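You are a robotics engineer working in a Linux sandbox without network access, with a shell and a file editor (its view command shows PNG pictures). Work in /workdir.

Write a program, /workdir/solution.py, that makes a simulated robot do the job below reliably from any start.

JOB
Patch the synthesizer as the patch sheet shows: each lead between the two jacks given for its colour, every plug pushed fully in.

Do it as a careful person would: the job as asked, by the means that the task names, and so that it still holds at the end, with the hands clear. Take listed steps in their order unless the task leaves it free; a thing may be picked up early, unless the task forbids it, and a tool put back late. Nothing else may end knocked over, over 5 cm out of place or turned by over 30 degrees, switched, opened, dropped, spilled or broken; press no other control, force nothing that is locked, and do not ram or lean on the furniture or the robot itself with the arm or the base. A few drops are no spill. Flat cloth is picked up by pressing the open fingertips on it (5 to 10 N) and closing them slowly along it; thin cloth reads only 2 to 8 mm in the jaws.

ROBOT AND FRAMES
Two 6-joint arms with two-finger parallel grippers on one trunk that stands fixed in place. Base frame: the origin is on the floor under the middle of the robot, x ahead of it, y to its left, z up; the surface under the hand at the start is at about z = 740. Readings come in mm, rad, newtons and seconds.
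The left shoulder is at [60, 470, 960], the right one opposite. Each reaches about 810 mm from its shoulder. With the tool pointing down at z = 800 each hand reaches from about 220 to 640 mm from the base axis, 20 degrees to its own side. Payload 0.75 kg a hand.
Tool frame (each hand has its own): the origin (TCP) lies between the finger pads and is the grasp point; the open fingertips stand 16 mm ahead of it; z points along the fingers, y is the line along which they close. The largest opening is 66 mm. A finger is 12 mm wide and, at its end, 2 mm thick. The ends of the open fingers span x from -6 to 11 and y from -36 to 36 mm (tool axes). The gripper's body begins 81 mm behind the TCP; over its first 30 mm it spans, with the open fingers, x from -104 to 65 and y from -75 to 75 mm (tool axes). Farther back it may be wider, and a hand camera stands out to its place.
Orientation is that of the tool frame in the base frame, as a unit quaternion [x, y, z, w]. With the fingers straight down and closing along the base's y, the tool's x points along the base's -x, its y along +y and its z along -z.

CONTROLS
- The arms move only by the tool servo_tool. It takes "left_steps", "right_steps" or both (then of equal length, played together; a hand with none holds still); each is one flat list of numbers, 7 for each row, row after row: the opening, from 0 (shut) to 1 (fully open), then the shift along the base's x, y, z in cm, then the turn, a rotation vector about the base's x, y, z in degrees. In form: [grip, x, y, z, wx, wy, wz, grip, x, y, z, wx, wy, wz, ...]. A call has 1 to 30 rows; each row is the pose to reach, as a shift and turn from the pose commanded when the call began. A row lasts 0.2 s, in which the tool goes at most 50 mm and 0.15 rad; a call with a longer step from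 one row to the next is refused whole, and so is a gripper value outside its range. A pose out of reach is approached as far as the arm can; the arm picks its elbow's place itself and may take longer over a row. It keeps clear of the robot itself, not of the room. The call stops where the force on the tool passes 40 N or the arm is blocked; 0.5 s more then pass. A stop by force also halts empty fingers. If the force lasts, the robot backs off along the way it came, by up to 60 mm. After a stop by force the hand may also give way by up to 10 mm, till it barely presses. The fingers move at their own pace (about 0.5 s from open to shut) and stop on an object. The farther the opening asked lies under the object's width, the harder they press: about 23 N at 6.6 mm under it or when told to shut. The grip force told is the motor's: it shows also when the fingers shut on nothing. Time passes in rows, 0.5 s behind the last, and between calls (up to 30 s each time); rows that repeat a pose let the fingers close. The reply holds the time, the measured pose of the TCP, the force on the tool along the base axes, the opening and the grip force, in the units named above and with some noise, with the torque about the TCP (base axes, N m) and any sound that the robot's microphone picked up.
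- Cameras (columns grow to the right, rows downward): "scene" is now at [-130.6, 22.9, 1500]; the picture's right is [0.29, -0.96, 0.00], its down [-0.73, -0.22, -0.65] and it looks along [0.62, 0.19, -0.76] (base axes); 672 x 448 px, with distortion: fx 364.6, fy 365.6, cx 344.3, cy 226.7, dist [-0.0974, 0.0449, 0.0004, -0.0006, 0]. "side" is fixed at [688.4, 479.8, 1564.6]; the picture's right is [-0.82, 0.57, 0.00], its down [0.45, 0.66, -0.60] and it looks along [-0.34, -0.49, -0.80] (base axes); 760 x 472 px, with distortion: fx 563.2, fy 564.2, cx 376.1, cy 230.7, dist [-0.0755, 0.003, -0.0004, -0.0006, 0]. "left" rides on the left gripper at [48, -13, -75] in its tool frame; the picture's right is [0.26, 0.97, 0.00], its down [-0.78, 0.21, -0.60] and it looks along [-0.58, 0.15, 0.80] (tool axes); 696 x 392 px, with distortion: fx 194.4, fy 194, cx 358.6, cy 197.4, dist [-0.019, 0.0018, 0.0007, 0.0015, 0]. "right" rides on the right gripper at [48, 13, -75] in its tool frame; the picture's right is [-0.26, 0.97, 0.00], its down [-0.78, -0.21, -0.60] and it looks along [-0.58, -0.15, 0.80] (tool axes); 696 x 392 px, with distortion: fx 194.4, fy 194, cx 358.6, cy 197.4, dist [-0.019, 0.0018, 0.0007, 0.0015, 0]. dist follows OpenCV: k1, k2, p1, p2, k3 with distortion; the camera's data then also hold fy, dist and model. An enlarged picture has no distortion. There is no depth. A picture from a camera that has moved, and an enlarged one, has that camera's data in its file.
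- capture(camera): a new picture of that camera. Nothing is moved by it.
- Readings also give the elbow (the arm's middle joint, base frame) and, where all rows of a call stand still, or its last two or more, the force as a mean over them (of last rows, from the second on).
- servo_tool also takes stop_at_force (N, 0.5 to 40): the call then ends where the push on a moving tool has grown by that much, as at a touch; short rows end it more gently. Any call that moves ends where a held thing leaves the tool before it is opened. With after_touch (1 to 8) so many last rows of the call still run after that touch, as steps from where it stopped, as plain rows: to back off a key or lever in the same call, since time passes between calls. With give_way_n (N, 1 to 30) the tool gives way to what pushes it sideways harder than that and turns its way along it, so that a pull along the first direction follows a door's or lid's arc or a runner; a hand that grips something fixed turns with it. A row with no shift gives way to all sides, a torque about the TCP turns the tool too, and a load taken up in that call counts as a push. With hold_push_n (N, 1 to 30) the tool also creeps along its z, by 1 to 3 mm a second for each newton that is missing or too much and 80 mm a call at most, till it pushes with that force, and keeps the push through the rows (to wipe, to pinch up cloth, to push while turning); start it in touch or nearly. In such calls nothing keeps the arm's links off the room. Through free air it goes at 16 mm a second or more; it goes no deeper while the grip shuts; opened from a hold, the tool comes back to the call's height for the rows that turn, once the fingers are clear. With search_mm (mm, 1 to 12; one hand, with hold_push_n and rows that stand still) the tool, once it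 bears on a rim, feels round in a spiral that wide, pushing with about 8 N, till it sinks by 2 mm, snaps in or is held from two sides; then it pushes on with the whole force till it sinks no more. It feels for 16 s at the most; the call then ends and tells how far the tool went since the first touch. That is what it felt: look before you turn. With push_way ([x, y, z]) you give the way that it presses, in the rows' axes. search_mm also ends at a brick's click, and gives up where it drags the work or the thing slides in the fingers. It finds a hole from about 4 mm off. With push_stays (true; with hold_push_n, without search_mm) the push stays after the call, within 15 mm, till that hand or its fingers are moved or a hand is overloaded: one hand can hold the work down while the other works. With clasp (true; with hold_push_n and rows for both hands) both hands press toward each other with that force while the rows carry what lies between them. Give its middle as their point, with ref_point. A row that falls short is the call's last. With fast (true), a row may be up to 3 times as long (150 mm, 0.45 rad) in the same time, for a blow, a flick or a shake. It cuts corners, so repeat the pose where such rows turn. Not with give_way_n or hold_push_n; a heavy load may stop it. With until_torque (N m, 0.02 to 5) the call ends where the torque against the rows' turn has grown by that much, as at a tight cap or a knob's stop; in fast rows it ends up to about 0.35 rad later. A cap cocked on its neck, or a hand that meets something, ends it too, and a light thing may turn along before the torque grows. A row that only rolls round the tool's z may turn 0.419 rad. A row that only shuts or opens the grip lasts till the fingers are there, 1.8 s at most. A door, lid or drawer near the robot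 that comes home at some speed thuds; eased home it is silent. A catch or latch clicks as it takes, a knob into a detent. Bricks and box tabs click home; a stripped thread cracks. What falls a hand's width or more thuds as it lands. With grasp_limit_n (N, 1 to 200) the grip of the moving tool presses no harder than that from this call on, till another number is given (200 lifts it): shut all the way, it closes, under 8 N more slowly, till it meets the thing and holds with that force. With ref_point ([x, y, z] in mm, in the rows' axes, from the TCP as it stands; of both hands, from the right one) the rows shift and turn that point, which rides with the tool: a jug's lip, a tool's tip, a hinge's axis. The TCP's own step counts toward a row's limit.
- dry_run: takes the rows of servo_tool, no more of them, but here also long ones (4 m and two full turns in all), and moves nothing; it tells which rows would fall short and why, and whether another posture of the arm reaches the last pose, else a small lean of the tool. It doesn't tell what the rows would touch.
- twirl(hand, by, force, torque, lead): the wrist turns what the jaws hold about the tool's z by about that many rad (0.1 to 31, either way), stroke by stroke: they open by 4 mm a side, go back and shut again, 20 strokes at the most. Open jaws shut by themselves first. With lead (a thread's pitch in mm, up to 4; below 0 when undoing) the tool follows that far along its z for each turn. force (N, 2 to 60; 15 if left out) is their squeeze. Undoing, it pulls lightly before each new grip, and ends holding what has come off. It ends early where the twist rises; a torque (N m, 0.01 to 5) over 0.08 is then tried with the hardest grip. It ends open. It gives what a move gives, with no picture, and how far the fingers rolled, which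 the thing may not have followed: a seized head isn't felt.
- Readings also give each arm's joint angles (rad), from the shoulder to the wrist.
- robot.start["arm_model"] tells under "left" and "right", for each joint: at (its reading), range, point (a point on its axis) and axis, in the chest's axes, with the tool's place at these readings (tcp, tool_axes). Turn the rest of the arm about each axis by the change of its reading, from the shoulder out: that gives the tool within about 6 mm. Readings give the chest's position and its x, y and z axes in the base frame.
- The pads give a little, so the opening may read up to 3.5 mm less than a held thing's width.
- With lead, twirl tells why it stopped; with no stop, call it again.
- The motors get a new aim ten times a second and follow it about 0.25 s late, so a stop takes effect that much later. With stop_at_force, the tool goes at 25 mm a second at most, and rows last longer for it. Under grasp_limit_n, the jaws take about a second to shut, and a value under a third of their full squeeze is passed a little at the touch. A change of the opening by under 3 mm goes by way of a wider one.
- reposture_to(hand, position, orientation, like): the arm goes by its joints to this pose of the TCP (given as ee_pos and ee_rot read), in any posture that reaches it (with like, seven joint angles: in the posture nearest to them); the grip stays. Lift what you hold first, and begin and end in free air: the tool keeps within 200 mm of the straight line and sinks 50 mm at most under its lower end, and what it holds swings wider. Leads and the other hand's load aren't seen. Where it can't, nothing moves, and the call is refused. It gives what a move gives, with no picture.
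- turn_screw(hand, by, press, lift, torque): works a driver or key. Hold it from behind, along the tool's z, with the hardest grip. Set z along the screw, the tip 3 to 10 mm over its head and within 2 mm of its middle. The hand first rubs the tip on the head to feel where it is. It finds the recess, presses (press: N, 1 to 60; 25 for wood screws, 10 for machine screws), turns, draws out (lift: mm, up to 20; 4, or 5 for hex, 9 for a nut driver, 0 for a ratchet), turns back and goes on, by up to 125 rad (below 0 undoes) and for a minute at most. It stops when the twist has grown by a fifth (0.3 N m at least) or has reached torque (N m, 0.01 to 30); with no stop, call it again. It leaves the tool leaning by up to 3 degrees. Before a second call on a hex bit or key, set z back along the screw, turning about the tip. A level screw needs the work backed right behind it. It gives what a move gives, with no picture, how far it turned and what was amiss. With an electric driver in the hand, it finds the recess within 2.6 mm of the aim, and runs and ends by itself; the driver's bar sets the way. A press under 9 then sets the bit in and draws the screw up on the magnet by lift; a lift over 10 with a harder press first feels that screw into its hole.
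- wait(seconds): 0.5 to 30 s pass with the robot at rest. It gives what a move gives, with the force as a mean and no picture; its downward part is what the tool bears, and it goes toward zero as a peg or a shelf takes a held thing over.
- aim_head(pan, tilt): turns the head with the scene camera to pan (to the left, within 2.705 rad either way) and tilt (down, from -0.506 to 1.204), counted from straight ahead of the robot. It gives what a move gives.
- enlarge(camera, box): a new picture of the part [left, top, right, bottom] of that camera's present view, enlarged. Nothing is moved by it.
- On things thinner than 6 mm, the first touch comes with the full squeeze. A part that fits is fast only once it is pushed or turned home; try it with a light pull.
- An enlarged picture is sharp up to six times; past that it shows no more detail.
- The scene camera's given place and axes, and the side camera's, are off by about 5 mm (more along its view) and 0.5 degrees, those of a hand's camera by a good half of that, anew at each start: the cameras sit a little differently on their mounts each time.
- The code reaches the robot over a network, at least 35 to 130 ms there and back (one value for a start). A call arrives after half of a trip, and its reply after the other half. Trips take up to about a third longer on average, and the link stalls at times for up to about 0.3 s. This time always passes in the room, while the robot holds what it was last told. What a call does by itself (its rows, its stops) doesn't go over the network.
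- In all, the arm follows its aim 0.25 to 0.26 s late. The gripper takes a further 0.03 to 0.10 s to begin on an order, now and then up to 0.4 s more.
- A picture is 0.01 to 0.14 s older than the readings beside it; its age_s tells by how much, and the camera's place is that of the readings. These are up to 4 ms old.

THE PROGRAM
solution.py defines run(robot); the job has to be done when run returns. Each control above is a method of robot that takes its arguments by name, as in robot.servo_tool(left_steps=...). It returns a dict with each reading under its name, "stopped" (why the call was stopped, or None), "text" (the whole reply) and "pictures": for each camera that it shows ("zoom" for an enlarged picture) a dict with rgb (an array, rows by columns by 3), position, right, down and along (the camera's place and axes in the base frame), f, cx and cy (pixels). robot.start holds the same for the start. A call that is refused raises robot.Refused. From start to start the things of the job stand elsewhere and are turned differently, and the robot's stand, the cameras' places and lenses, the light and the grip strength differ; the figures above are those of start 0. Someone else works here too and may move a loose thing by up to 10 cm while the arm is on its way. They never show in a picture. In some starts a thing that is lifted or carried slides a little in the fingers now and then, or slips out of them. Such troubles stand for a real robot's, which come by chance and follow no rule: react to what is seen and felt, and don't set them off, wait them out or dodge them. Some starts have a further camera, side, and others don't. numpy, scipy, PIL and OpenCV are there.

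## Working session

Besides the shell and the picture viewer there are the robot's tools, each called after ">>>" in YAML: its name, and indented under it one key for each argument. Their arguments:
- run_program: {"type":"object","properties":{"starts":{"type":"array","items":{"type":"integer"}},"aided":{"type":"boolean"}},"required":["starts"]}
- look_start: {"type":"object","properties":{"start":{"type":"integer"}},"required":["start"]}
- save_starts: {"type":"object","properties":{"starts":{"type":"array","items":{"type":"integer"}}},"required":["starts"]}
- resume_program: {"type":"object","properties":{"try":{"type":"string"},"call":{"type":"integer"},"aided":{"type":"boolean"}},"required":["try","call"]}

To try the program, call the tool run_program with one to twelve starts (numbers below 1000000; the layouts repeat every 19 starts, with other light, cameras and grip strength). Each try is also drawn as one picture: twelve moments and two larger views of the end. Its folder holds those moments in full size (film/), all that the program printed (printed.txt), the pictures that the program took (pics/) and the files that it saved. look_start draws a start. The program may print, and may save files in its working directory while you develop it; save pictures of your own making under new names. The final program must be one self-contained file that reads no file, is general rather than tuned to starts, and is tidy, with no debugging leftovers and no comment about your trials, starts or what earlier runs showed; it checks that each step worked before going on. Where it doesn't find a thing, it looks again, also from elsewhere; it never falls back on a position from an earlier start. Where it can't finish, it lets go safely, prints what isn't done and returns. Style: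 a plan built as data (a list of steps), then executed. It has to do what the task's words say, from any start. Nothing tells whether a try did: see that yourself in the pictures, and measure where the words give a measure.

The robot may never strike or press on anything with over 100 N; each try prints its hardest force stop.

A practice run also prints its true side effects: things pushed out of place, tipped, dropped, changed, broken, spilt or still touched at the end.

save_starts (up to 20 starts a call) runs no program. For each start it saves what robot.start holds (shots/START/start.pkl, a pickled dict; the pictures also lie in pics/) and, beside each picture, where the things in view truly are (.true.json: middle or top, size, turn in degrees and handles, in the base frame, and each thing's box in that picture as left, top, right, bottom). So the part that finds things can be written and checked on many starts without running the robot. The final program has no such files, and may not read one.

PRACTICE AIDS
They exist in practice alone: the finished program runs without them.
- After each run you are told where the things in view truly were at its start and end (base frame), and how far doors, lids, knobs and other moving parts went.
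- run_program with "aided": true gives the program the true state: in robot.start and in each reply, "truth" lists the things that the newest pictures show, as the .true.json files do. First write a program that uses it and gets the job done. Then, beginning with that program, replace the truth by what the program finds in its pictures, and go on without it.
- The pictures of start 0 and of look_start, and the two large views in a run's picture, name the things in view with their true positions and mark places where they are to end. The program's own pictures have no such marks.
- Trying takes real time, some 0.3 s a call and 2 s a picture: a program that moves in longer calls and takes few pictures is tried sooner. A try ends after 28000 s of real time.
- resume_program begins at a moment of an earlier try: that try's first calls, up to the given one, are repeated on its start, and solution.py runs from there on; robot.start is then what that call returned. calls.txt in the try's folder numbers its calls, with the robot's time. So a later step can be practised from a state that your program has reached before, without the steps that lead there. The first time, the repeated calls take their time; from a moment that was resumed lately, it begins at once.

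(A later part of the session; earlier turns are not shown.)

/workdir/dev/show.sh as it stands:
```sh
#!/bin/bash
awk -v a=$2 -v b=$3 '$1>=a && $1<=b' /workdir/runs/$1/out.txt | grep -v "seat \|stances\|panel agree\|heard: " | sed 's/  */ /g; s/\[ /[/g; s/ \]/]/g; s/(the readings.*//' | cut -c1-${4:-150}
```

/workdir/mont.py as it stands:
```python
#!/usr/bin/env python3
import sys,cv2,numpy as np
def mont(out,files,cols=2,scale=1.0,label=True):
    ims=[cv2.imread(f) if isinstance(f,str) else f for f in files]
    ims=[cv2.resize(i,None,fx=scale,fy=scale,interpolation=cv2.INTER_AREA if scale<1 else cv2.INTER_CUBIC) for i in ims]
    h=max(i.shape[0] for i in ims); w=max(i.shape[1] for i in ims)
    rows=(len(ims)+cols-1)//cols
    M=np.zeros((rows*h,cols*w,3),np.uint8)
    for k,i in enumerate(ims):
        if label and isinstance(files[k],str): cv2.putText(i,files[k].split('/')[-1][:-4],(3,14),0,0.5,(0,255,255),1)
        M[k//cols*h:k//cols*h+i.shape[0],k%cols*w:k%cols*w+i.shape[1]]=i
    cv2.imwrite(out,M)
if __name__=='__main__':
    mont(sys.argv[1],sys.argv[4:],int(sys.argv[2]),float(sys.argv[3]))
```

```bash
cd /workdir && f() { dev/show.sh $1 $2 $3 130 | grep -v "search\|PRINT\|eye\|cand.* 0\.[7-9]" | sed 's/Step(colour=//; s/jacks=.*ends/ends/; s/real.*//'; }; f 020_start4 18 135 | grep -v "press\|lower" | head -44; echo; f 020_start11 18 45;  python3 mont.py v/m.png 3 0.72 runs/020_start4/c005.jpg $(ls runs/020_start4/c045.jpg runs/020_start4/c107.jpg runs/020_start11/c029.jpg runs/020_start11/c031.jpg runs/020_start8/c362.jpg)
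```

```text
19 cand [261.3 -276. 744.9] h-77d0 0.18
20 choice right [261.3 -276. 744.9] h-77d0 tilt 30 [-0.9 -0.2 0.3] 11.0 ENV GATE
22 found [-9.9 20.4 4.3] h-79d-0 0.16 T[258 -265 745]h-77d0 T[215 -275 745]h-77d0
22 regrasp -15 [-1. -0.2 0.2] 9.0
25 back 20 miss [23. 5.9 4.2] tilt -38.8 -30.2 fit 0.45 F [-2. -1.4 2.2] z 746.6
27 back 20 miss [2.5 -7.8 -5.7] tilt 3.0 31.0 fit 0.15 F [-2.4 -2. 0.8] z 753.6
29 back 20 miss [-6.3 3.7 0.4] tilt -7.3 0.6 fit 0.29 F [2. 2.1 -2.5] z 749.7
31 back 20 miss [1.3 0.4 1.6] tilt -13.6 -0.7 fit 0.28 F [-0.4 1.3 1.4] z 749.7
32 servo_tool ["right hand out of reach, approached as far as the arm can: row 4 (row 4: the arm would meet the robot's body; shor
32 SETBACK the right hand fell short T[260 -264 745]h-78d0 T[215 -275 745]h-77d0
37 STEP 'purple', ends=1) 
39 cand [263.6 -274.5 744.9] h-78d-0 0.17
40 choice right [263.6 -274.5 744.9] h-78d-0 tilt 30 [-0.9 -0.2 0.3] 8.6 ENV GATE
42 found [-9.6 20.6 4.] h-80d-1 0.17 T[260 -264 745]h-78d0 T[215 -275 745]h-77d0
42 regrasp -15 [-1. -0.2 0.2] 8.9
45 SETBACK the purple plug went out of sight T[262 -262 745]h-78d0 T[215 -275 746]h-77d0
49 STEP 'purple', ends=1) 
55 cand [208.9 -287.3 745.] h-77d-2 0.28
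79 cand [208.9 -287.3 745.] h-77d-1 0.28
97 SETBACK no purple plug can be found and grasped T[262 -261 745]h-78d0 T[215 -275 746]h-77d0
99 STEP 'purple', ends=1) 
101 cand [265.6 -272.2 745.] h-78d-1 0.17
102 choice right [265.6 -272.2 745.] h-78d-1 tilt 35 [-0.9 -0.2 0.3] 8.5 ENV GATE
104 found [-11.1 19.1 2.9] h-80d-1 0.16 T[262 -261 745]h-78d0 T[215 -275 746]h-77d0
104 regrasp -15 [-1. -0.2 0.2] 8.9
107 SETBACK the purple plug went out of sight T[263 -260 745]h-78d0 T[215 -275 746]h-77d0
111 STEP 'purple', ends=1) 
113 cand [267.1 -271.1 744.9] h-78d-1 0.17
114 choice right [267.1 -271.1 744.9] h-78d-1 tilt 35 [-0.9 -0.2 0.3] 8.1 ENV GATE
116 found [-10.9 18.8 2.4] h-79d-1 0.17 T[264 -260 745]h-77d0 T[215 -275 746]h-77d0
116 regrasp -5 [-1. -0.2 0.2] 8.7
119 back 20 miss [-12. -5.7 -5.] tilt 2.8 0.5 fit 0.15 F [1.6 -6.4 12.6] z 752.2
121 back 20 miss [-1.4 -3.7 -2.3] tilt -5.4 -1.3 fit 0.19 F [-1.5 -0.7 1.2] z 753.6
123 back 0 miss [0.1 5.2 -3.3] tilt -2.5 -0.8 fit 0.29 F [-4.8 -15.8 21.7] z 752.6
125 back 0 miss [-0.2 5.6 -3.6] tilt -3.1 -0.5 fit 0.27 F [3.6 -14.6 16.2] z 752.5
127 back 0 miss [2.1 4.8 6.2] tilt -9.3 1.5 fit 0.25 F [0.8 0.9 -0.1] z 753.5
129 back 0 miss [0.3 4.4 3.] tilt -5.5 0.4 fit 0.3 F [-2.1 -1.5 1.1] z 753.8
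130 closed 9.3 [-1.1 -0.8 0.3]
132 held [3.8 -0.3 4.9] tip [33.6 -0.6 13.] tilt -7.2 -0.5 fit 0.16 0.16 w 9.3
132 lay down [295.5 -158.8 748.1] h-102d-0

19 cand [344.6 -184.3 744.9] h-102d1 0.21
19 cand [387.6 -194.8 744.9] h-103d0 0.21
19 choice right [344.6 -184.3 744.9] h-102d1 tilt 30 [-1. 0.2 -0.1] 4.0 ENV GATE
21 found [0.4 -2.5 -1.4] h-102d-0 0.16 T[370 -188 745]h-103d0 T[327 -178 745]h-103d0
23 back 20 miss [-0.5 0.9 -0.4] tilt 29.6 -0.1 fit 0.11 F [-1.8 -2.5 1.] z 742.4
25 back 0 miss [0.4 1.3 0.3] tilt 34.4 -0.5 fit 0.21 F [-4.5 -5.6 6.9] z 742.6
26 closed 9.6 [-2.4 -2.9 4.]
28 held [-0.4 -0.2 2.3] tip [25.9 -0. 28.2] tilt 29.1 0.2 fit 0.12 0.13 w 9.6
31 held [-5.2 -1. 12.1] tip [24.2 -2. 17.8] tilt -12.1 -1.8 fit 0.32 0.62 w 9.7
31 agree 70
31 tip [-15.8 -4. 23.1] -> [-15.5 -3.5 23.2] T[389 171 766]h78d45 T[455 80 840]h-153d37
31 SETBACK insertion the purple plug turned in the fingers T[389 171 766]h78d45 T[455 80 840]h-153d37
32 lay down [295.3 -171. 748.1] h90d0
39 STEP 'purple', ends=1) 
41 cand [291.1 -152.3 744.8] h77d4 0.23
41 cand [355.4 -283.1 745.] h56d0 0.19
41 choice right [291.1 -152.3 744.8] h77d4 tilt 35 [1. -0.2 -0.2] 3.6 ENV GATE
43 found [-0.6 -4.6 -2.3] h82d2 0.16 T[336 -276 749]h-124d0 T[274 -146 746]h-101d0
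45 back 20 miss [-0.6 -0.1 1.4] tilt 33.2 0.3 fit 0.1 F [-0.6 0.3 1.] z 741.7ls: cannot access 'runs/020_start11/c029.jpg': No such file or directory
[ WARN:0@0.010] global loadsave.cpp:275 findDecoder imread_('runs/020_start4/c005.jpg'): can't open/read file: check file path/integrity
Traceback (most recent call last):
  File "/workdir/mont.py", line 14, in <module>
    mont(sys.argv[1],sys.argv[4:],int(sys.argv[2]),float(sys.argv[3]))
    ~~~~^^^^^^^^^^^^^^^^^^^^^^^^^^^^^^^^^^^^^^^^^^^^^^^^^^^^^^^^^^^^^^
  File "/workdir/mont.py", line 5, in mont
    ims=[cv2.resize(i,None,fx=scale,fy=scale,interpolation=cv2.INTER_AREA if scale<1 else cv2.INTER_CUBIC) for i in ims]
         ~~~~~~~~~~^^^^^^^^^^^^^^^^^^^^^^^^^^^^^^^^^^^^^^^^^^^^^^^^^^^^^^^^^^^^^^^^^^^^^^^^^^^^^^^^^^^^^^^
cv2.error: OpenCV(4.12.0) /io/opencv/modules/imgproc/src/resize.cpp:4208: error: (-215:Assertion failed) !ssize.empty() in function 'resize'
```

View /workdir/v/m.png

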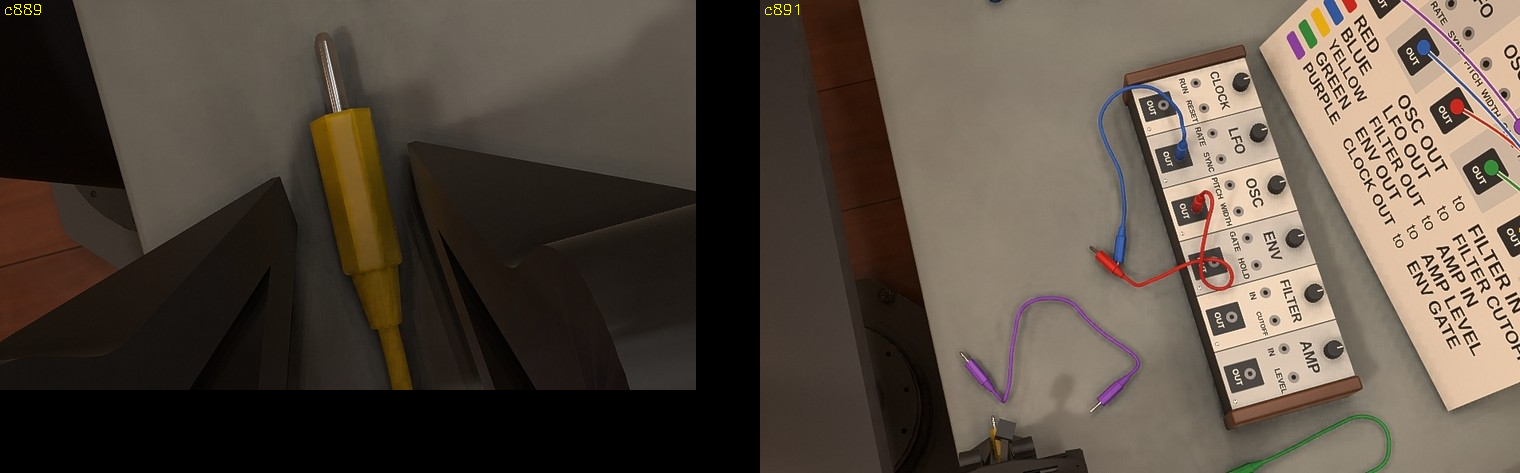

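```bash
cd /workdir && wc -l src/*.py && cat src/00_head.py src/10_geometry.py src/45_arm.py src/50_hand.py
```

```text
   66 src/00_head.py
  144 src/10_geometry.py
   49 src/20_colour.py
   48 src/25_fingers.py
  147 src/30_plug.py
  143 src/40_panel.py
   28 src/42_sheet.py
   88 src/45_arm.py
  214 src/50_hand.py
  186 src/55_bench.py
  115 src/60_grasp.py
   89 src/65_pick.py
  105 src/70_insert.py
  236 src/80_job.py
 1658 total
"""Patches the synthesizer as its patch sheet shows. Lengths are in mm."""

from collections import namedtuple
from itertools import product

import cv2
import numpy as np
from scipy import ndimage
from scipy.spatial import cKDTree
from scipy.spatial.transform import Rotation

PIXEL_MIDDLE = 0.5
TABLE_Z = 740.0
TABLE_MIDDLE = np.array([420.0, 0.0, TABLE_Z])

# The leads' colours: their hue, how far it may stray, and their least saturation.
HUES = {"red": (2, 14, 0.45), "yellow": (48, 14, 0.45), "green": (122, 50, 0.28), "blue": (220, 26, 0.3),
        "purple": (280, 35, 0.3)}

# A plug, along its axis from the shoulder that meets the panel.
PIN, BODY, TAIL = 14.0, 26.0, 10.0
PIN_RADIUS, BODY_RADIUS, TAIL_RADII, CABLE_RADIUS = 1.75, 5.5, (4.5, 2.8), 1.9
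PLUG_HALF = 5.1

# The panel, seen from the front: x to the right, y to the back, from its middle.
PANEL_Z = TABLE_Z + 52.0
PANEL_HALF, SYNTH_HALF = np.array([168.0, 60.0]), (182.0, 63.0)
MODULES = [("CLOCK", "RUN", "RESET"), ("LFO", "RATE", "SYNC"), ("OSC", "PITCH", "WIDTH"),
           ("ENV", "GATE", "HOLD"), ("FILTER", "IN", "CUTOFF"), ("AMP", "IN", "LEVEL")]
MODULE_X = 56.0 * (np.arange(6) - 2.5)
JACKS = {f"{module} {name}": np.array([x + dx, y, 0.0])
         for (module, first, second), x in zip(MODULES, MODULE_X)
         for name, dx, y in ((first, -14, 4), (second, 14, 4), ("OUT", 0, -34))}
KNOB_Y, TABLE_EDGE_Y = 46.0, -290.0
ARCH_HEIGHT = 100.0

# The patch sheet leans back and shows the panel enlarged, this far up from its foot.
SHEET_LEAN, DIAGRAM_SCALE, DIAGRAM_RISE = np.radians(30), 1.13, 201.0

# Outline edges of one finger in the tool's axes, y counted from its gripping face.
FINGER_EDGES = np.array([[[7.4, 2.45, 16], [15.0, 17.5, -20]],
                         [[-21.1, 5.5, -40], [-1.95, 0.4, 16]],
                         [[-1.95, 0.4, 16], [7.4, 0.4, 16]]])
FULL_OPENING, LOOK_OPENING, PICK_OPENING, RELEASE_OPENING = 66.0, 44.0, 22.0, 18.0
HELD_OPENING, HELD_SLACK = 9.8, 1.6

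# Sections of one finger (z, x from and to, y from and to) and the hand's blocks (x, y and z, each from and to).
FINGER_SECTIONS = np.array([[-77, -26, 27, 6.5, 26], [-44, -22, 26, 6, 26], [-30, -18, 17, 4.6, 21.7],
                            [16, -2, 7.4, 0.3, 2.5]])
HAND_BLOCKS = [((-26, 22), (-75, 75), (-113, -77)), ((45, 65), (-24, 24), (-95, -75)),
               ((-104, -62), (-22, 22), (-148, -95)), ((-118, -104), (-22, 22), (-148, -115)),
               ((-35, 35), (-35, 35), (-230, -113))]

# The robot's own stand and shoulders, as upright blocks: x, y, half their width and depth, and their top.
ROBOT_POSTS = [(0, 0, 180, 600, 834), (60, 470, 105, 105, 1020), (60, -470, 105, 105, 1020)]

# The arm's joints: sag and growth of the friction band (rad for each N m of load), the band itself (rad)
# and their stiffness (N m for each rad).
SAG = np.array([0, 2.9, 2.0, 9.0, 4.0, 0]) / 1000
BAND = np.array([2.4, 8.0, 6.0, 2.0, 2.5, 2.0]) / 1000
BAND_GROWTH = np.array([0, 1.6, 0, 0, 0, 0]) / 1000
STIFFNESS = np.array([150.0, 265.0, 265.0, 150.0, 150.0, 40.0])


class Setback(Exception):
    """A step did not work; the scene has to be looked at anew."""
# ---------------------------------------------------------------- geometry

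UP = np.array([0.0, 0.0, 1.0])


def unit(v):
    v = np.asarray(v, float)
    return v / np.maximum(np.linalg.norm(v, axis=-1, keepdims=True), 1e-12)


def heading(angle):
    return np.array([np.cos(angle), np.sin(angle), 0.0])


def rotation(rotvec):
    return cv2.Rodrigues(np.asarray(rotvec, float))[0]


def rotvec(matrix):
    return cv2.Rodrigues(matrix)[0].ravel()


def axes(z, x):
    """Right-handed axes with the given z and an x as near to the given one as can be."""
    z = unit(z)
    x = unit(np.asarray(x, float) - z * np.dot(x, z))
    return np.column_stack([x, np.cross(z, x), z])


def angle_between(a, b):
    return np.degrees(np.arccos(np.clip(unit(a) @ unit(b), -1, 1)))


class Pose:
    """A rigid transform: pose @ pose chains them, pose(points) maps points."""

    def __init__(self, R=None, t=(0, 0, 0)):
        self.R = np.eye(3) if R is None else np.asarray(R, float)
        self.t = np.asarray(t, float)

    def __matmul__(self, other):
        return Pose(self.R @ other.R, self.R @ other.t + self.t)

    def __call__(self, points):
        return np.asarray(points, float) @ self.R.T + self.t

    def inv(self):
        return Pose(self.R.T, -self.R.T @ self.t)

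    def shifted(self, by):
        return Pose(self.R, self.t + by)

    def nudged(self, step):
        """Shifted (mm) and turned (degrees) in its own axes."""
        return self @ Pose(rotation(np.radians(step[3:6])), step[:3])

    def toward(self, other, share):
        turn = rotation(share * rotvec(other.R @ self.R.T))
        return Pose(turn @ self.R, self.t + share * (other.t - self.t))


class View:
    """A picture with its lens and the camera's pose as the robot reads it."""

    def __init__(self, picture):
        self.rgb = np.ascontiguousarray(picture["rgb"][..., :3], np.uint8)
        self.size = np.array(self.rgb.shape[1::-1])
        self.focal = np.array([picture["f"], picture.get("fy", picture["f"])], float)
        self.centre = np.array([picture["cx"], picture["cy"]], float) - PIXEL_MIDDLE
        self.dist = np.array(picture.get("dist", np.zeros(5)), float)
        self.pose = Pose(axes(picture["along"], picture["right"]), picture["position"])
        self.grey = cv2.cvtColor(self.rgb, cv2.COLOR_RGB2GRAY).astype(np.float32)

    def pixels(self, points):
        """Pixels of points given in the camera's axes."""
        points = np.asarray(points, float)
        depth = np.maximum(points[..., 2], 1e-3)
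        x, y = points[..., 0] / depth, points[..., 1] / depth
        if self.dist.any():
            k1, k2, p1, p2 = self.dist[:4]
            r2 = np.minimum(x * x + y * y, 9.0)
            gain = 1 + k1 * r2 + k2 * r2 * r2
            x, y = (x * gain + 2 * p1 * x * y + p2 * (r2 + 2 * x * x),
                    y * gain + p1 * (r2 + 2 * y * y) + 2 * p2 * x * y)
        return np.stack([x, y], -1) * self.focal + self.centre

    def project(self, points):
        return self.pixels(self.pose.inv()(points))

    def scale_at(self, point):
        """Pixels for each mm."""
        return self.focal[0] / max(self.pose.inv()(point)[2], 50.0)

    def rays(self, pixels):
        """Directions of pixels in the camera's axes, with a depth of one."""
        xy = (np.reshape(pixels, (-1, 2)) - self.centre) / self.focal
        if self.dist.any():
            xy = cv2.undistortPoints(xy[:, None], np.eye(3), self.dist)[:, 0]
        return np.column_stack([xy, np.ones(len(xy))])

    def on_level(self, pixels, z):
        rays = self.rays(pixels) @ self.pose.R.T
        return self.pose.t + rays * ((z - self.pose.t[2]) / rays[:, 2])[:, None]

    def inside(self, pixels, margin=0):
        return ((pixels >= margin) & (pixels <= self.size - 1 - margin)).all(-1)


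def sample(image, pixels):
    """Image values at fractional pixels (an array of n x 2 or rows x columns x 2)."""
    grid = np.clip(pixels, -1e4, 1e4).astype(np.float32)
    flat = grid.ndim == 2
    values = cv2.remap(image, grid[None] if flat else grid, None, cv2.INTER_LINEAR,
                       borderMode=cv2.BORDER_REPLICATE)
    return values[0] if flat else values


def peak_offset(before, at, after):
    return 0.5 * (before - after) / np.minimum(before - 2 * at + after, -1e-9)


def find_edges(image, pixels, normals, reach):
    """Along each normal, where the image falls most steeply: (offsets, steepness)."""
    steps = np.arange(-reach - 1.5, reach + 1.6, 0.5)
    profile = sample(image, pixels[:, None] + normals[:, None] * steps[:, None])
    fall = -ndimage.gaussian_filter1d(profile, 1.6, axis=1, order=1, mode="nearest") * 2
    favour = np.exp(-0.5 * (steps / (1.2 * reach)) ** 2)
    best = np.clip((fall * favour).argmax(1), 1, len(steps) - 2)
    row = np.arange(len(pixels))
    fine = peak_offset(fall[row, best - 1], fall[row, best], fall[row, best + 1])
    return steps[best] + 0.5 * np.clip(fine, -1, 1), fall[row, best]


def robust_fit(misses, start, spread, noise, rounds=5):
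    """Parameters that make misses(parameters) small, outliers aside; each is held near 0 by its spread."""
    x = np.array(start, float)
    prior = np.diag(1 / np.square(np.asarray(spread, float)))
    for _ in range(rounds):
        r = misses(x)
        J = np.column_stack([(misses(x + step) - r) / 0.01 for step in 0.01 * np.eye(len(x))])
        weight = 1 / (1 + (r / (2 * noise)) ** 2) ** 1.5 / noise ** 2
        normal = J.T @ (J * weight[:, None]) + prior
        x = x - np.linalg.solve(normal, J.T @ (weight * r) + prior @ x)
    return x, np.linalg.inv(normal)
# ---------------------------------------------------------------- arm kinematics

class Chain:
    """The six moving joints of an arm."""

    def __init__(self, start, name):
        model = {key: np.array(value, float) for key, value in start["arm_model"][name].items()}
        chest = Pose(np.transpose(start["chest axes"]), start["chest position"])
        self.moving = np.flatnonzero(np.abs(model["axis"]).sum(1) > 0.5)
        self.rest, self.range = model["at"][self.moving], model["range"][self.moving]
        self.points = chest(model["point"][self.moving])
        self.axes = unit(model["axis"][self.moving]) @ chest.R.T
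        self.tool = chest @ Pose(axes(model["tool_axes"][2], model["tool_axes"][0]), model["tcp"])
        self.links = np.linalg.norm(self.points[[1, 4]] - self.points[2], axis=1)

    def forward(self, joints):
        """The tool's pose, and a point on each joint's axis with that axis."""
        R, t = np.eye(3), np.zeros(3)
        points, turned = np.empty((6, 3)), np.empty((6, 3))
        for i, angle in enumerate(joints - self.rest):
            points[i], turned[i] = R @ self.points[i] + t, R @ self.axes[i]
            R = R @ rotation(self.axes[i] * angle)
            t = points[i] - R @ self.points[i]
        return Pose(R, t) @ self.tool, points, turned

    def pose(self, joints):
        return self.forward(joints)[0]

    def miss(self, joints, target):
        """What the tool lacks to a target, a radian counted as 200 mm, and how each joint changes that."""
        pose, points, turned = self.forward(joints)
        miss = np.r_[target.t - pose.t, 200 * rotvec(target.R @ pose.R.T)]
        return miss, np.hstack([np.cross(turned, pose.t - points), 200 * turned]).T

    def arm_angles(self, wrist):
        """The bearing of the wrist from the shoulder, the upper arm's dip and the elbow's bend; None out of reach."""
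        reach = wrist - self.points[1]
        span = np.linalg.norm(reach)
        upper, fore = self.links
        if not 100 < span < upper + fore - 3:
            return None
        rise = np.arccos((upper ** 2 + span ** 2 - fore ** 2) / (2 * upper * span))
        bend = np.arccos((span ** 2 - upper ** 2 - fore ** 2) / (2 * upper * fore))
        return np.array([np.arctan2(reach[1], reach[0]) * self.axes[0, 2], -np.arcsin(reach[2] / span) - rise, bend])

    def wrist(self, pose):
        return (pose @ self.tool.inv())(self.points[4])

    def solve(self, target, near=None):
        """The joint angles that reach a pose, the rolls continuing those of near; None out of reach."""
        angles = self.arm_angles(self.wrist(target))
        if angles is None:
            return None
        joints = np.r_[self.rest[:3] + angles - self.arm_angles(self.points[4]), 0, 0, 0]
        straight, _, turned = self.forward(joints)
        frame = axes(turned[3], turned[4])
        M = frame.T @ target.R @ straight.R.T @ frame
        joints[3:] = (np.arctan2(M[0, 2], -M[1, 2]), np.arccos(np.clip(M[2, 2], -1, 1)),
                      np.arctan2(M[2, 0], M[2, 1]) * np.sign(turned[5] @ turned[3]))
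        if near is not None:
            joints -= 2 * np.pi * np.round((joints - near) / (2 * np.pi))
        miss, J = self.miss(joints, target)
        return joints + np.linalg.solve(J.T @ J + 4 * np.eye(6), J.T @ miss)

    def room(self, joints):
        """How far the joints are from their nearest limit."""
        return np.minimum(joints - self.range[:, 0], self.range[:, 1] - joints).min()

    def ease(self, pose):
        """How freely the arm moves at a pose: 1 leaves just enough for corrections, 0 is out of reach."""
        joints = self.solve(pose)
        if joints is None:
            return 0.0
        spare = self.links.sum() - np.linalg.norm(self.wrist(pose) - self.points[1])
        return max(min(self.room(joints) / 0.15, (joints[4] - 0.1) / 0.12, spare / 22), 0.0)

    def strain(self, joints, point, force):
        """By how much the aims must lead the joints for a point of the tool to push with a force."""
        tool, points, turned = self.forward(joints)
        return np.cross(turned, tool(point) - points) @ force / 1000 / STIFFNESS

    def friction(self, joints):
        """How far each joint sags under its aim, and the band round that within which it sticks (rad)."""
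        tool, points, turned = self.forward(joints)
        masses = np.array([0.2 * points[1] + 0.8 * points[2], (points[2] + points[4]) / 2, tool([0, 0, -110])])
        levers = np.cross(turned[:, None], masses - points[:, None])[..., 2]
        load = 0.008 * (levers * (np.arange(6)[:, None] < [2, 3, 6])).sum(1)
        return SAG * load, BAND + BAND_GROWTH * np.abs(load)
# ---------------------------------------------------------------- the hands

def enlarged(robot, camera, size, middle, zoom):
    """A new picture round a pixel of a camera's view."""
    extent = np.round(size / zoom)
    corner = np.clip(np.round(np.ravel(middle) - extent / 2), 0, size - extent)
    reply = robot.enlarge(camera=camera, box=[int(n) for n in (*corner, *(corner + extent))])
    return View(reply["pictures"]["zoom"])


def row_count(a, b, pace, turn):
    return int(max(np.linalg.norm(b.t - a.t) / pace, np.linalg.norm(rotvec(b.R @ a.R.T)) / turn)) + 1


def rows_through(targets, pace, turn=0.12):
    """Poses along straight lines through the targets, without the first, at most pace mm and turn rad apart."""
    poses = []
    for a, b in zip(targets, targets[1:]):
        count = row_count(a, b, pace, turn)
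        poses += [a.toward(b, (i + 1) / count) for i in range(count)]
    return poses


class Hand:
    """One arm with its gripper and camera. Its poses are those that the motors read.

    A joint sticks until its aim leads it by its friction band, so the hand keeps
    track of where in that band each aim lies, and takes up the slack as it sets off.
    Its drift is how far its readings lie from the places that the scene camera tells.
    """

    def __init__(self, robot, name):
        self.robot, self.name = robot, name
        self.chain = Chain(robot.start, name)
        self.take(robot.start)
        self.aim, self.slack, self.offset = self.joints, np.zeros(6), np.zeros(6)
        self.aim_known = False
        self.drift = np.zeros(3)
        self.heard = ""
        self.lens = View(robot.start["pictures"][name])
        self.read_mount = self.pose.inv() @ self.lens.pose
        self.mount, self.mount_seen = fit_mount(self.lens, self.read_mount)
        self.grip = FULL_OPENING
        self.rest = Pose(axes(-UP, [-1, 0, 0]), [300, 420 if name == "left" else -420, TABLE_Z + 260])

    def take(self, reply):
        """Takes in a reply's readings; the finer reading of the tool's place sharpens the joint angles."""
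        self.reply = reply
        coarse = self.reading("joint angles")[self.chain.moving]
        read = Pose(Rotation.from_quat(self.reading("ee_rot")).as_matrix(), self.reading("ee_pos"))
        miss, J = self.chain.miss(coarse, read)
        self.joints = coarse + np.linalg.solve(J.T @ J + 100 ** 2 * np.eye(6), J.T @ miss)
        self.pose = self.chain.pose(self.joints)
        self.opening = float(self.reading("grip_width"))
        self.force = self.reading("force")

    def reading(self, what):
        return np.array(self.reply[f"{self.name}_{what}"], float)

    def send(self, aims):
        """Gives the joints these aims, one to a row."""
        command = self.chain.pose(self.aim)
        poses = rows_through([command, *map(self.chain.pose, aims)], 48, 0.145)
        for part in np.array_split(poses, -(-len(poses) // 30)):
            rows = [[self.grip / FULL_OPENING, *(pose.t - command.t) / 10, *np.degrees(rotvec(pose.R @ command.R.T))]
                    for pose in part]
            self.take(self.robot.servo_tool(**{f"{self.name}_steps": np.ravel(rows).tolist()}))
            self.heard += str(self.reply.get("heard", ""))
            if self.reply["stopped"] or "out of reach" in self.reply["text"]:
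                self.aim, self.aim_known = self.joints, False
                raise Setback(self.reply["stopped"] or f"the {self.name} hand fell short")
            command = part[-1]
        self.aim = aims[-1]
        self.robot.aims.append((self.robot.n, self.name, self.aim, self.joints, self.force, self.reading('ft_torque'))) #DEV

    def follow(self, path, strain=None):
        """Goes through joint angles: in free air, or against something with this strain in the joints."""
        start, aims = self.joints, []
        for before, joints in zip([start, *path], path):
            step = joints - before
            self.slack = self.slack + 0.8 * np.minimum(np.abs(step) / 0.002, 1) ** 2 * (np.sign(step) - self.slack)
            self.offset = self.offset * np.exp(-np.abs(step).max())
            sag, band = self.chain.friction(joints)
            aims.append(joints + sag + band * self.slack + self.offset + (0 if strain is None else strain))
        self.send(aims + aims[-1:])
        if strain is None:
            lead = self.aim - self.joints - sag
            slid = (self.joints - start) * np.sign(step) > 0.1 * band + 0.0005
            self.slack = np.where(slid, np.sign(step), np.clip((lead - self.offset) / band, -1, 1))
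            self.offset = np.clip(self.offset + 0.6 * (lead - band * self.slack - self.offset), -0.012, 0.012)

    def joints_at(self, pose, near=None):
        joints = self.chain.solve(pose, near)
        if joints is None or self.chain.room(joints) < 0:
            raise Setback(f"the {self.name} hand can't reach")
        return joints

    def move(self, *targets, pace=4.0, strain=None):
        """Goes in straight lines."""
        path = [self.joints]
        for pose in rows_through([self.pose, *targets], pace):
            path.append(self.joints_at(pose, path[-1]))
        self.follow(path[1:], strain)

    def travel(self, *targets, pace=35.0):
        """Goes by its joints, which is sure to stay within their limits."""
        path, before = [self.joints], self.pose
        for target in targets:
            joints = self.joints_at(target)
            count = max(row_count(before, target, pace, 0.12), int(np.abs(joints - path[-1]).max() / 0.2))
            path += list(np.linspace(path[-1], joints, count + 1)[1:])
            before = target
        self.follow(path[1:])

    def press(self, target, point, force):
        """Goes to a pose, pushing with a force at a point of the tool."""
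        self.move(target, strain=self.chain.strain(self.joints, point, force))

    def set_grip(self, grip):
        self.grip = grip
        self.send([self.aim] * 3)

    def holds_plug(self):
        return abs(self.opening - HELD_OPENING) < HELD_SLACK

    def raised(self, pose, z=0.0):
        """The pose at least at a height, drawn in and turned toward the resting pose as far as the arm needs."""
        pose = pose.shifted(max(z - pose.t[2], 0) * UP)
        inward = unit((self.chain.points[1] - self.chain.wrist(pose)) * [1, 1, 0])
        for drawn, turned in sorted(product(range(8), repeat=2), key=sum):
            easier = pose.toward(Pose(self.rest.R, pose.t), turned / 12).shifted(20 * drawn * inward)
            if self.chain.ease(easier) > 0.5:
                break
        return easier

    def at_rest(self):
        return np.linalg.norm(self.pose.t - self.rest.t) < 30

    def park(self):
        """Goes up and aside, out of the scene camera's view."""
        if not self.at_rest():
            self.travel(self.raised(self.pose, TABLE_Z + 190), self.rest, pace=45)
        if not self.aim_known:
            like = np.zeros(7)
            like[self.chain.moving] = self.aim = self.joints_at(self.rest)
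            self.take(self.robot.reposture_to(hand=self.name, position=self.rest.t.tolist(), like=like.tolist(),
                                              orientation=Rotation.from_matrix(self.rest.R).as_quat().tolist()))
            self.offset, self.aim_known = np.zeros(6), True

    def look(self, point, zoom):
        """An enlarged picture round a point given in the tool's axes."""
        return enlarged(self.robot, self.name, self.lens.size, self.lens.pixels(self.mount.inv()(point)), zoom)

    def over_panel(self, view, picture, tool, rough):
        """The tool's pose in the panel's axes, from a close or a rough guess of it; None if the panel doesn't show."""
        hidden = finger_mask(view, self.mount, self.opening, 0.4) | Colours(view.rgb).leads(margin=2)
        spread, reaches = np.array([8, 8, 8, 4, 4, 4.0]), (64, 20, 6, 3) if rough else (20, 6, 3)
        around, neighbours = product((0, -20, 20), (0, -25, 25), [0]), product((0, -56, 56), [0], [0])
        for shifts in (around, neighbours) if rough else ([0],):
            tool, agree = max((track_panel(view, tool.shifted(shift), self.mount, picture, spread, reaches, hidden)
                               for shift in shifts), key=lambda found: found[1])
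        log(' agree', agree) #DEV
        return tool if agree >= 12 else None


class Sight:
    """What a hand's camera shows of a lead; plugs are given in the tool's axes."""

    def __init__(self, hand, colour, point, zoom):
        self.mount, self.view = hand.mount, hand.look(point, zoom)
        self.colours = Colours(self.view.rgb)
        self.cover = self.colours.cover(colour)
        self.fingers = finger_mask(self.view, hand.mount, hand.opening, 0.4)
        self.hidden = self.fingers | self.colours.leads(but=colour)

    def fit(self, guess, spread):
        guess = guess.moved(self.mount.inv())
        return fit_plug(self.view, self.cover, guess, guess.middle, spread, self.hidden).moved(self.mount)

    def search(self, guess, doubt):
        """The plug that shows within doubt (mm) of a guess, or None."""
        expected = guess.moved(self.mount.inv())
        plugs = []
        for pixel, way in plug_shapes(self.cover, self.view.focal[0] / expected.middle[2], 3):
            for sense in (1, -1):
                ray, ways = slanted_ways(self.view, pixel, sense * way, (-30, 0, 30))
                middle = ray * np.linalg.norm(expected.middle)
                if np.linalg.norm(middle - expected.middle) < doubt + 10:
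                    plugs += [self.fit(Plug(middle + w * BODY / 2, w).moved(self.mount), [doubt / 2, 8, 8, 15, 12])
                              for w in ways if w @ expected.way > 0.3]

        def unlikeness(plug):
            aside = np.linalg.norm(np.cross(plug.middle - guess.middle, unit(plug.middle - self.mount.t)))
            return plug.misfit + angle_between(plug.way, guess.way) / 300 + aside / (3 * doubt)

        log('   search', [(round(p.misfit, 2), int(angle_between(p.way, guess.way)), int(np.linalg.norm(p.middle - guess.middle))) for p in plugs]) #DEV
        return min((plug for plug in plugs if plug.misfit < 0.7), key=unlikeness, default=None)

    def plug(self, guess):
        """The plug that is expected close to a guess, or None."""
        plug = self.fit(guess, [4, 4, 4, 6, 6])
        if plug.misfit < 0.35:
            return plug
        plugs = [found for found in (plug, self.search(guess, 20)) if found and found.misfit < 0.7]
        return min(plugs, key=lambda found: found.misfit, default=None)

    def tempered(self, seen, guess, trust=1.0):
        """A seen plug whose distance and slant, which show poorly, are drawn toward those of a guess."""
        ray = unit(seen.middle - self.mount.t)
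        doubt = 1 - trust * np.interp(seen.misfit, [0.13, 0.4], [0.9, 0.25])
        slant = (seen.way + doubt * (guess.way - seen.way)) @ ray
        way = unit(seen.way - ray * (seen.way @ ray)) * np.sqrt(1 - slant ** 2) + slant * ray
        middle = seen.middle + doubt * ray * ((guess.middle - seen.middle) @ ray)
        return Plug(middle + way * BODY / 2, way, seen.misfit)
```

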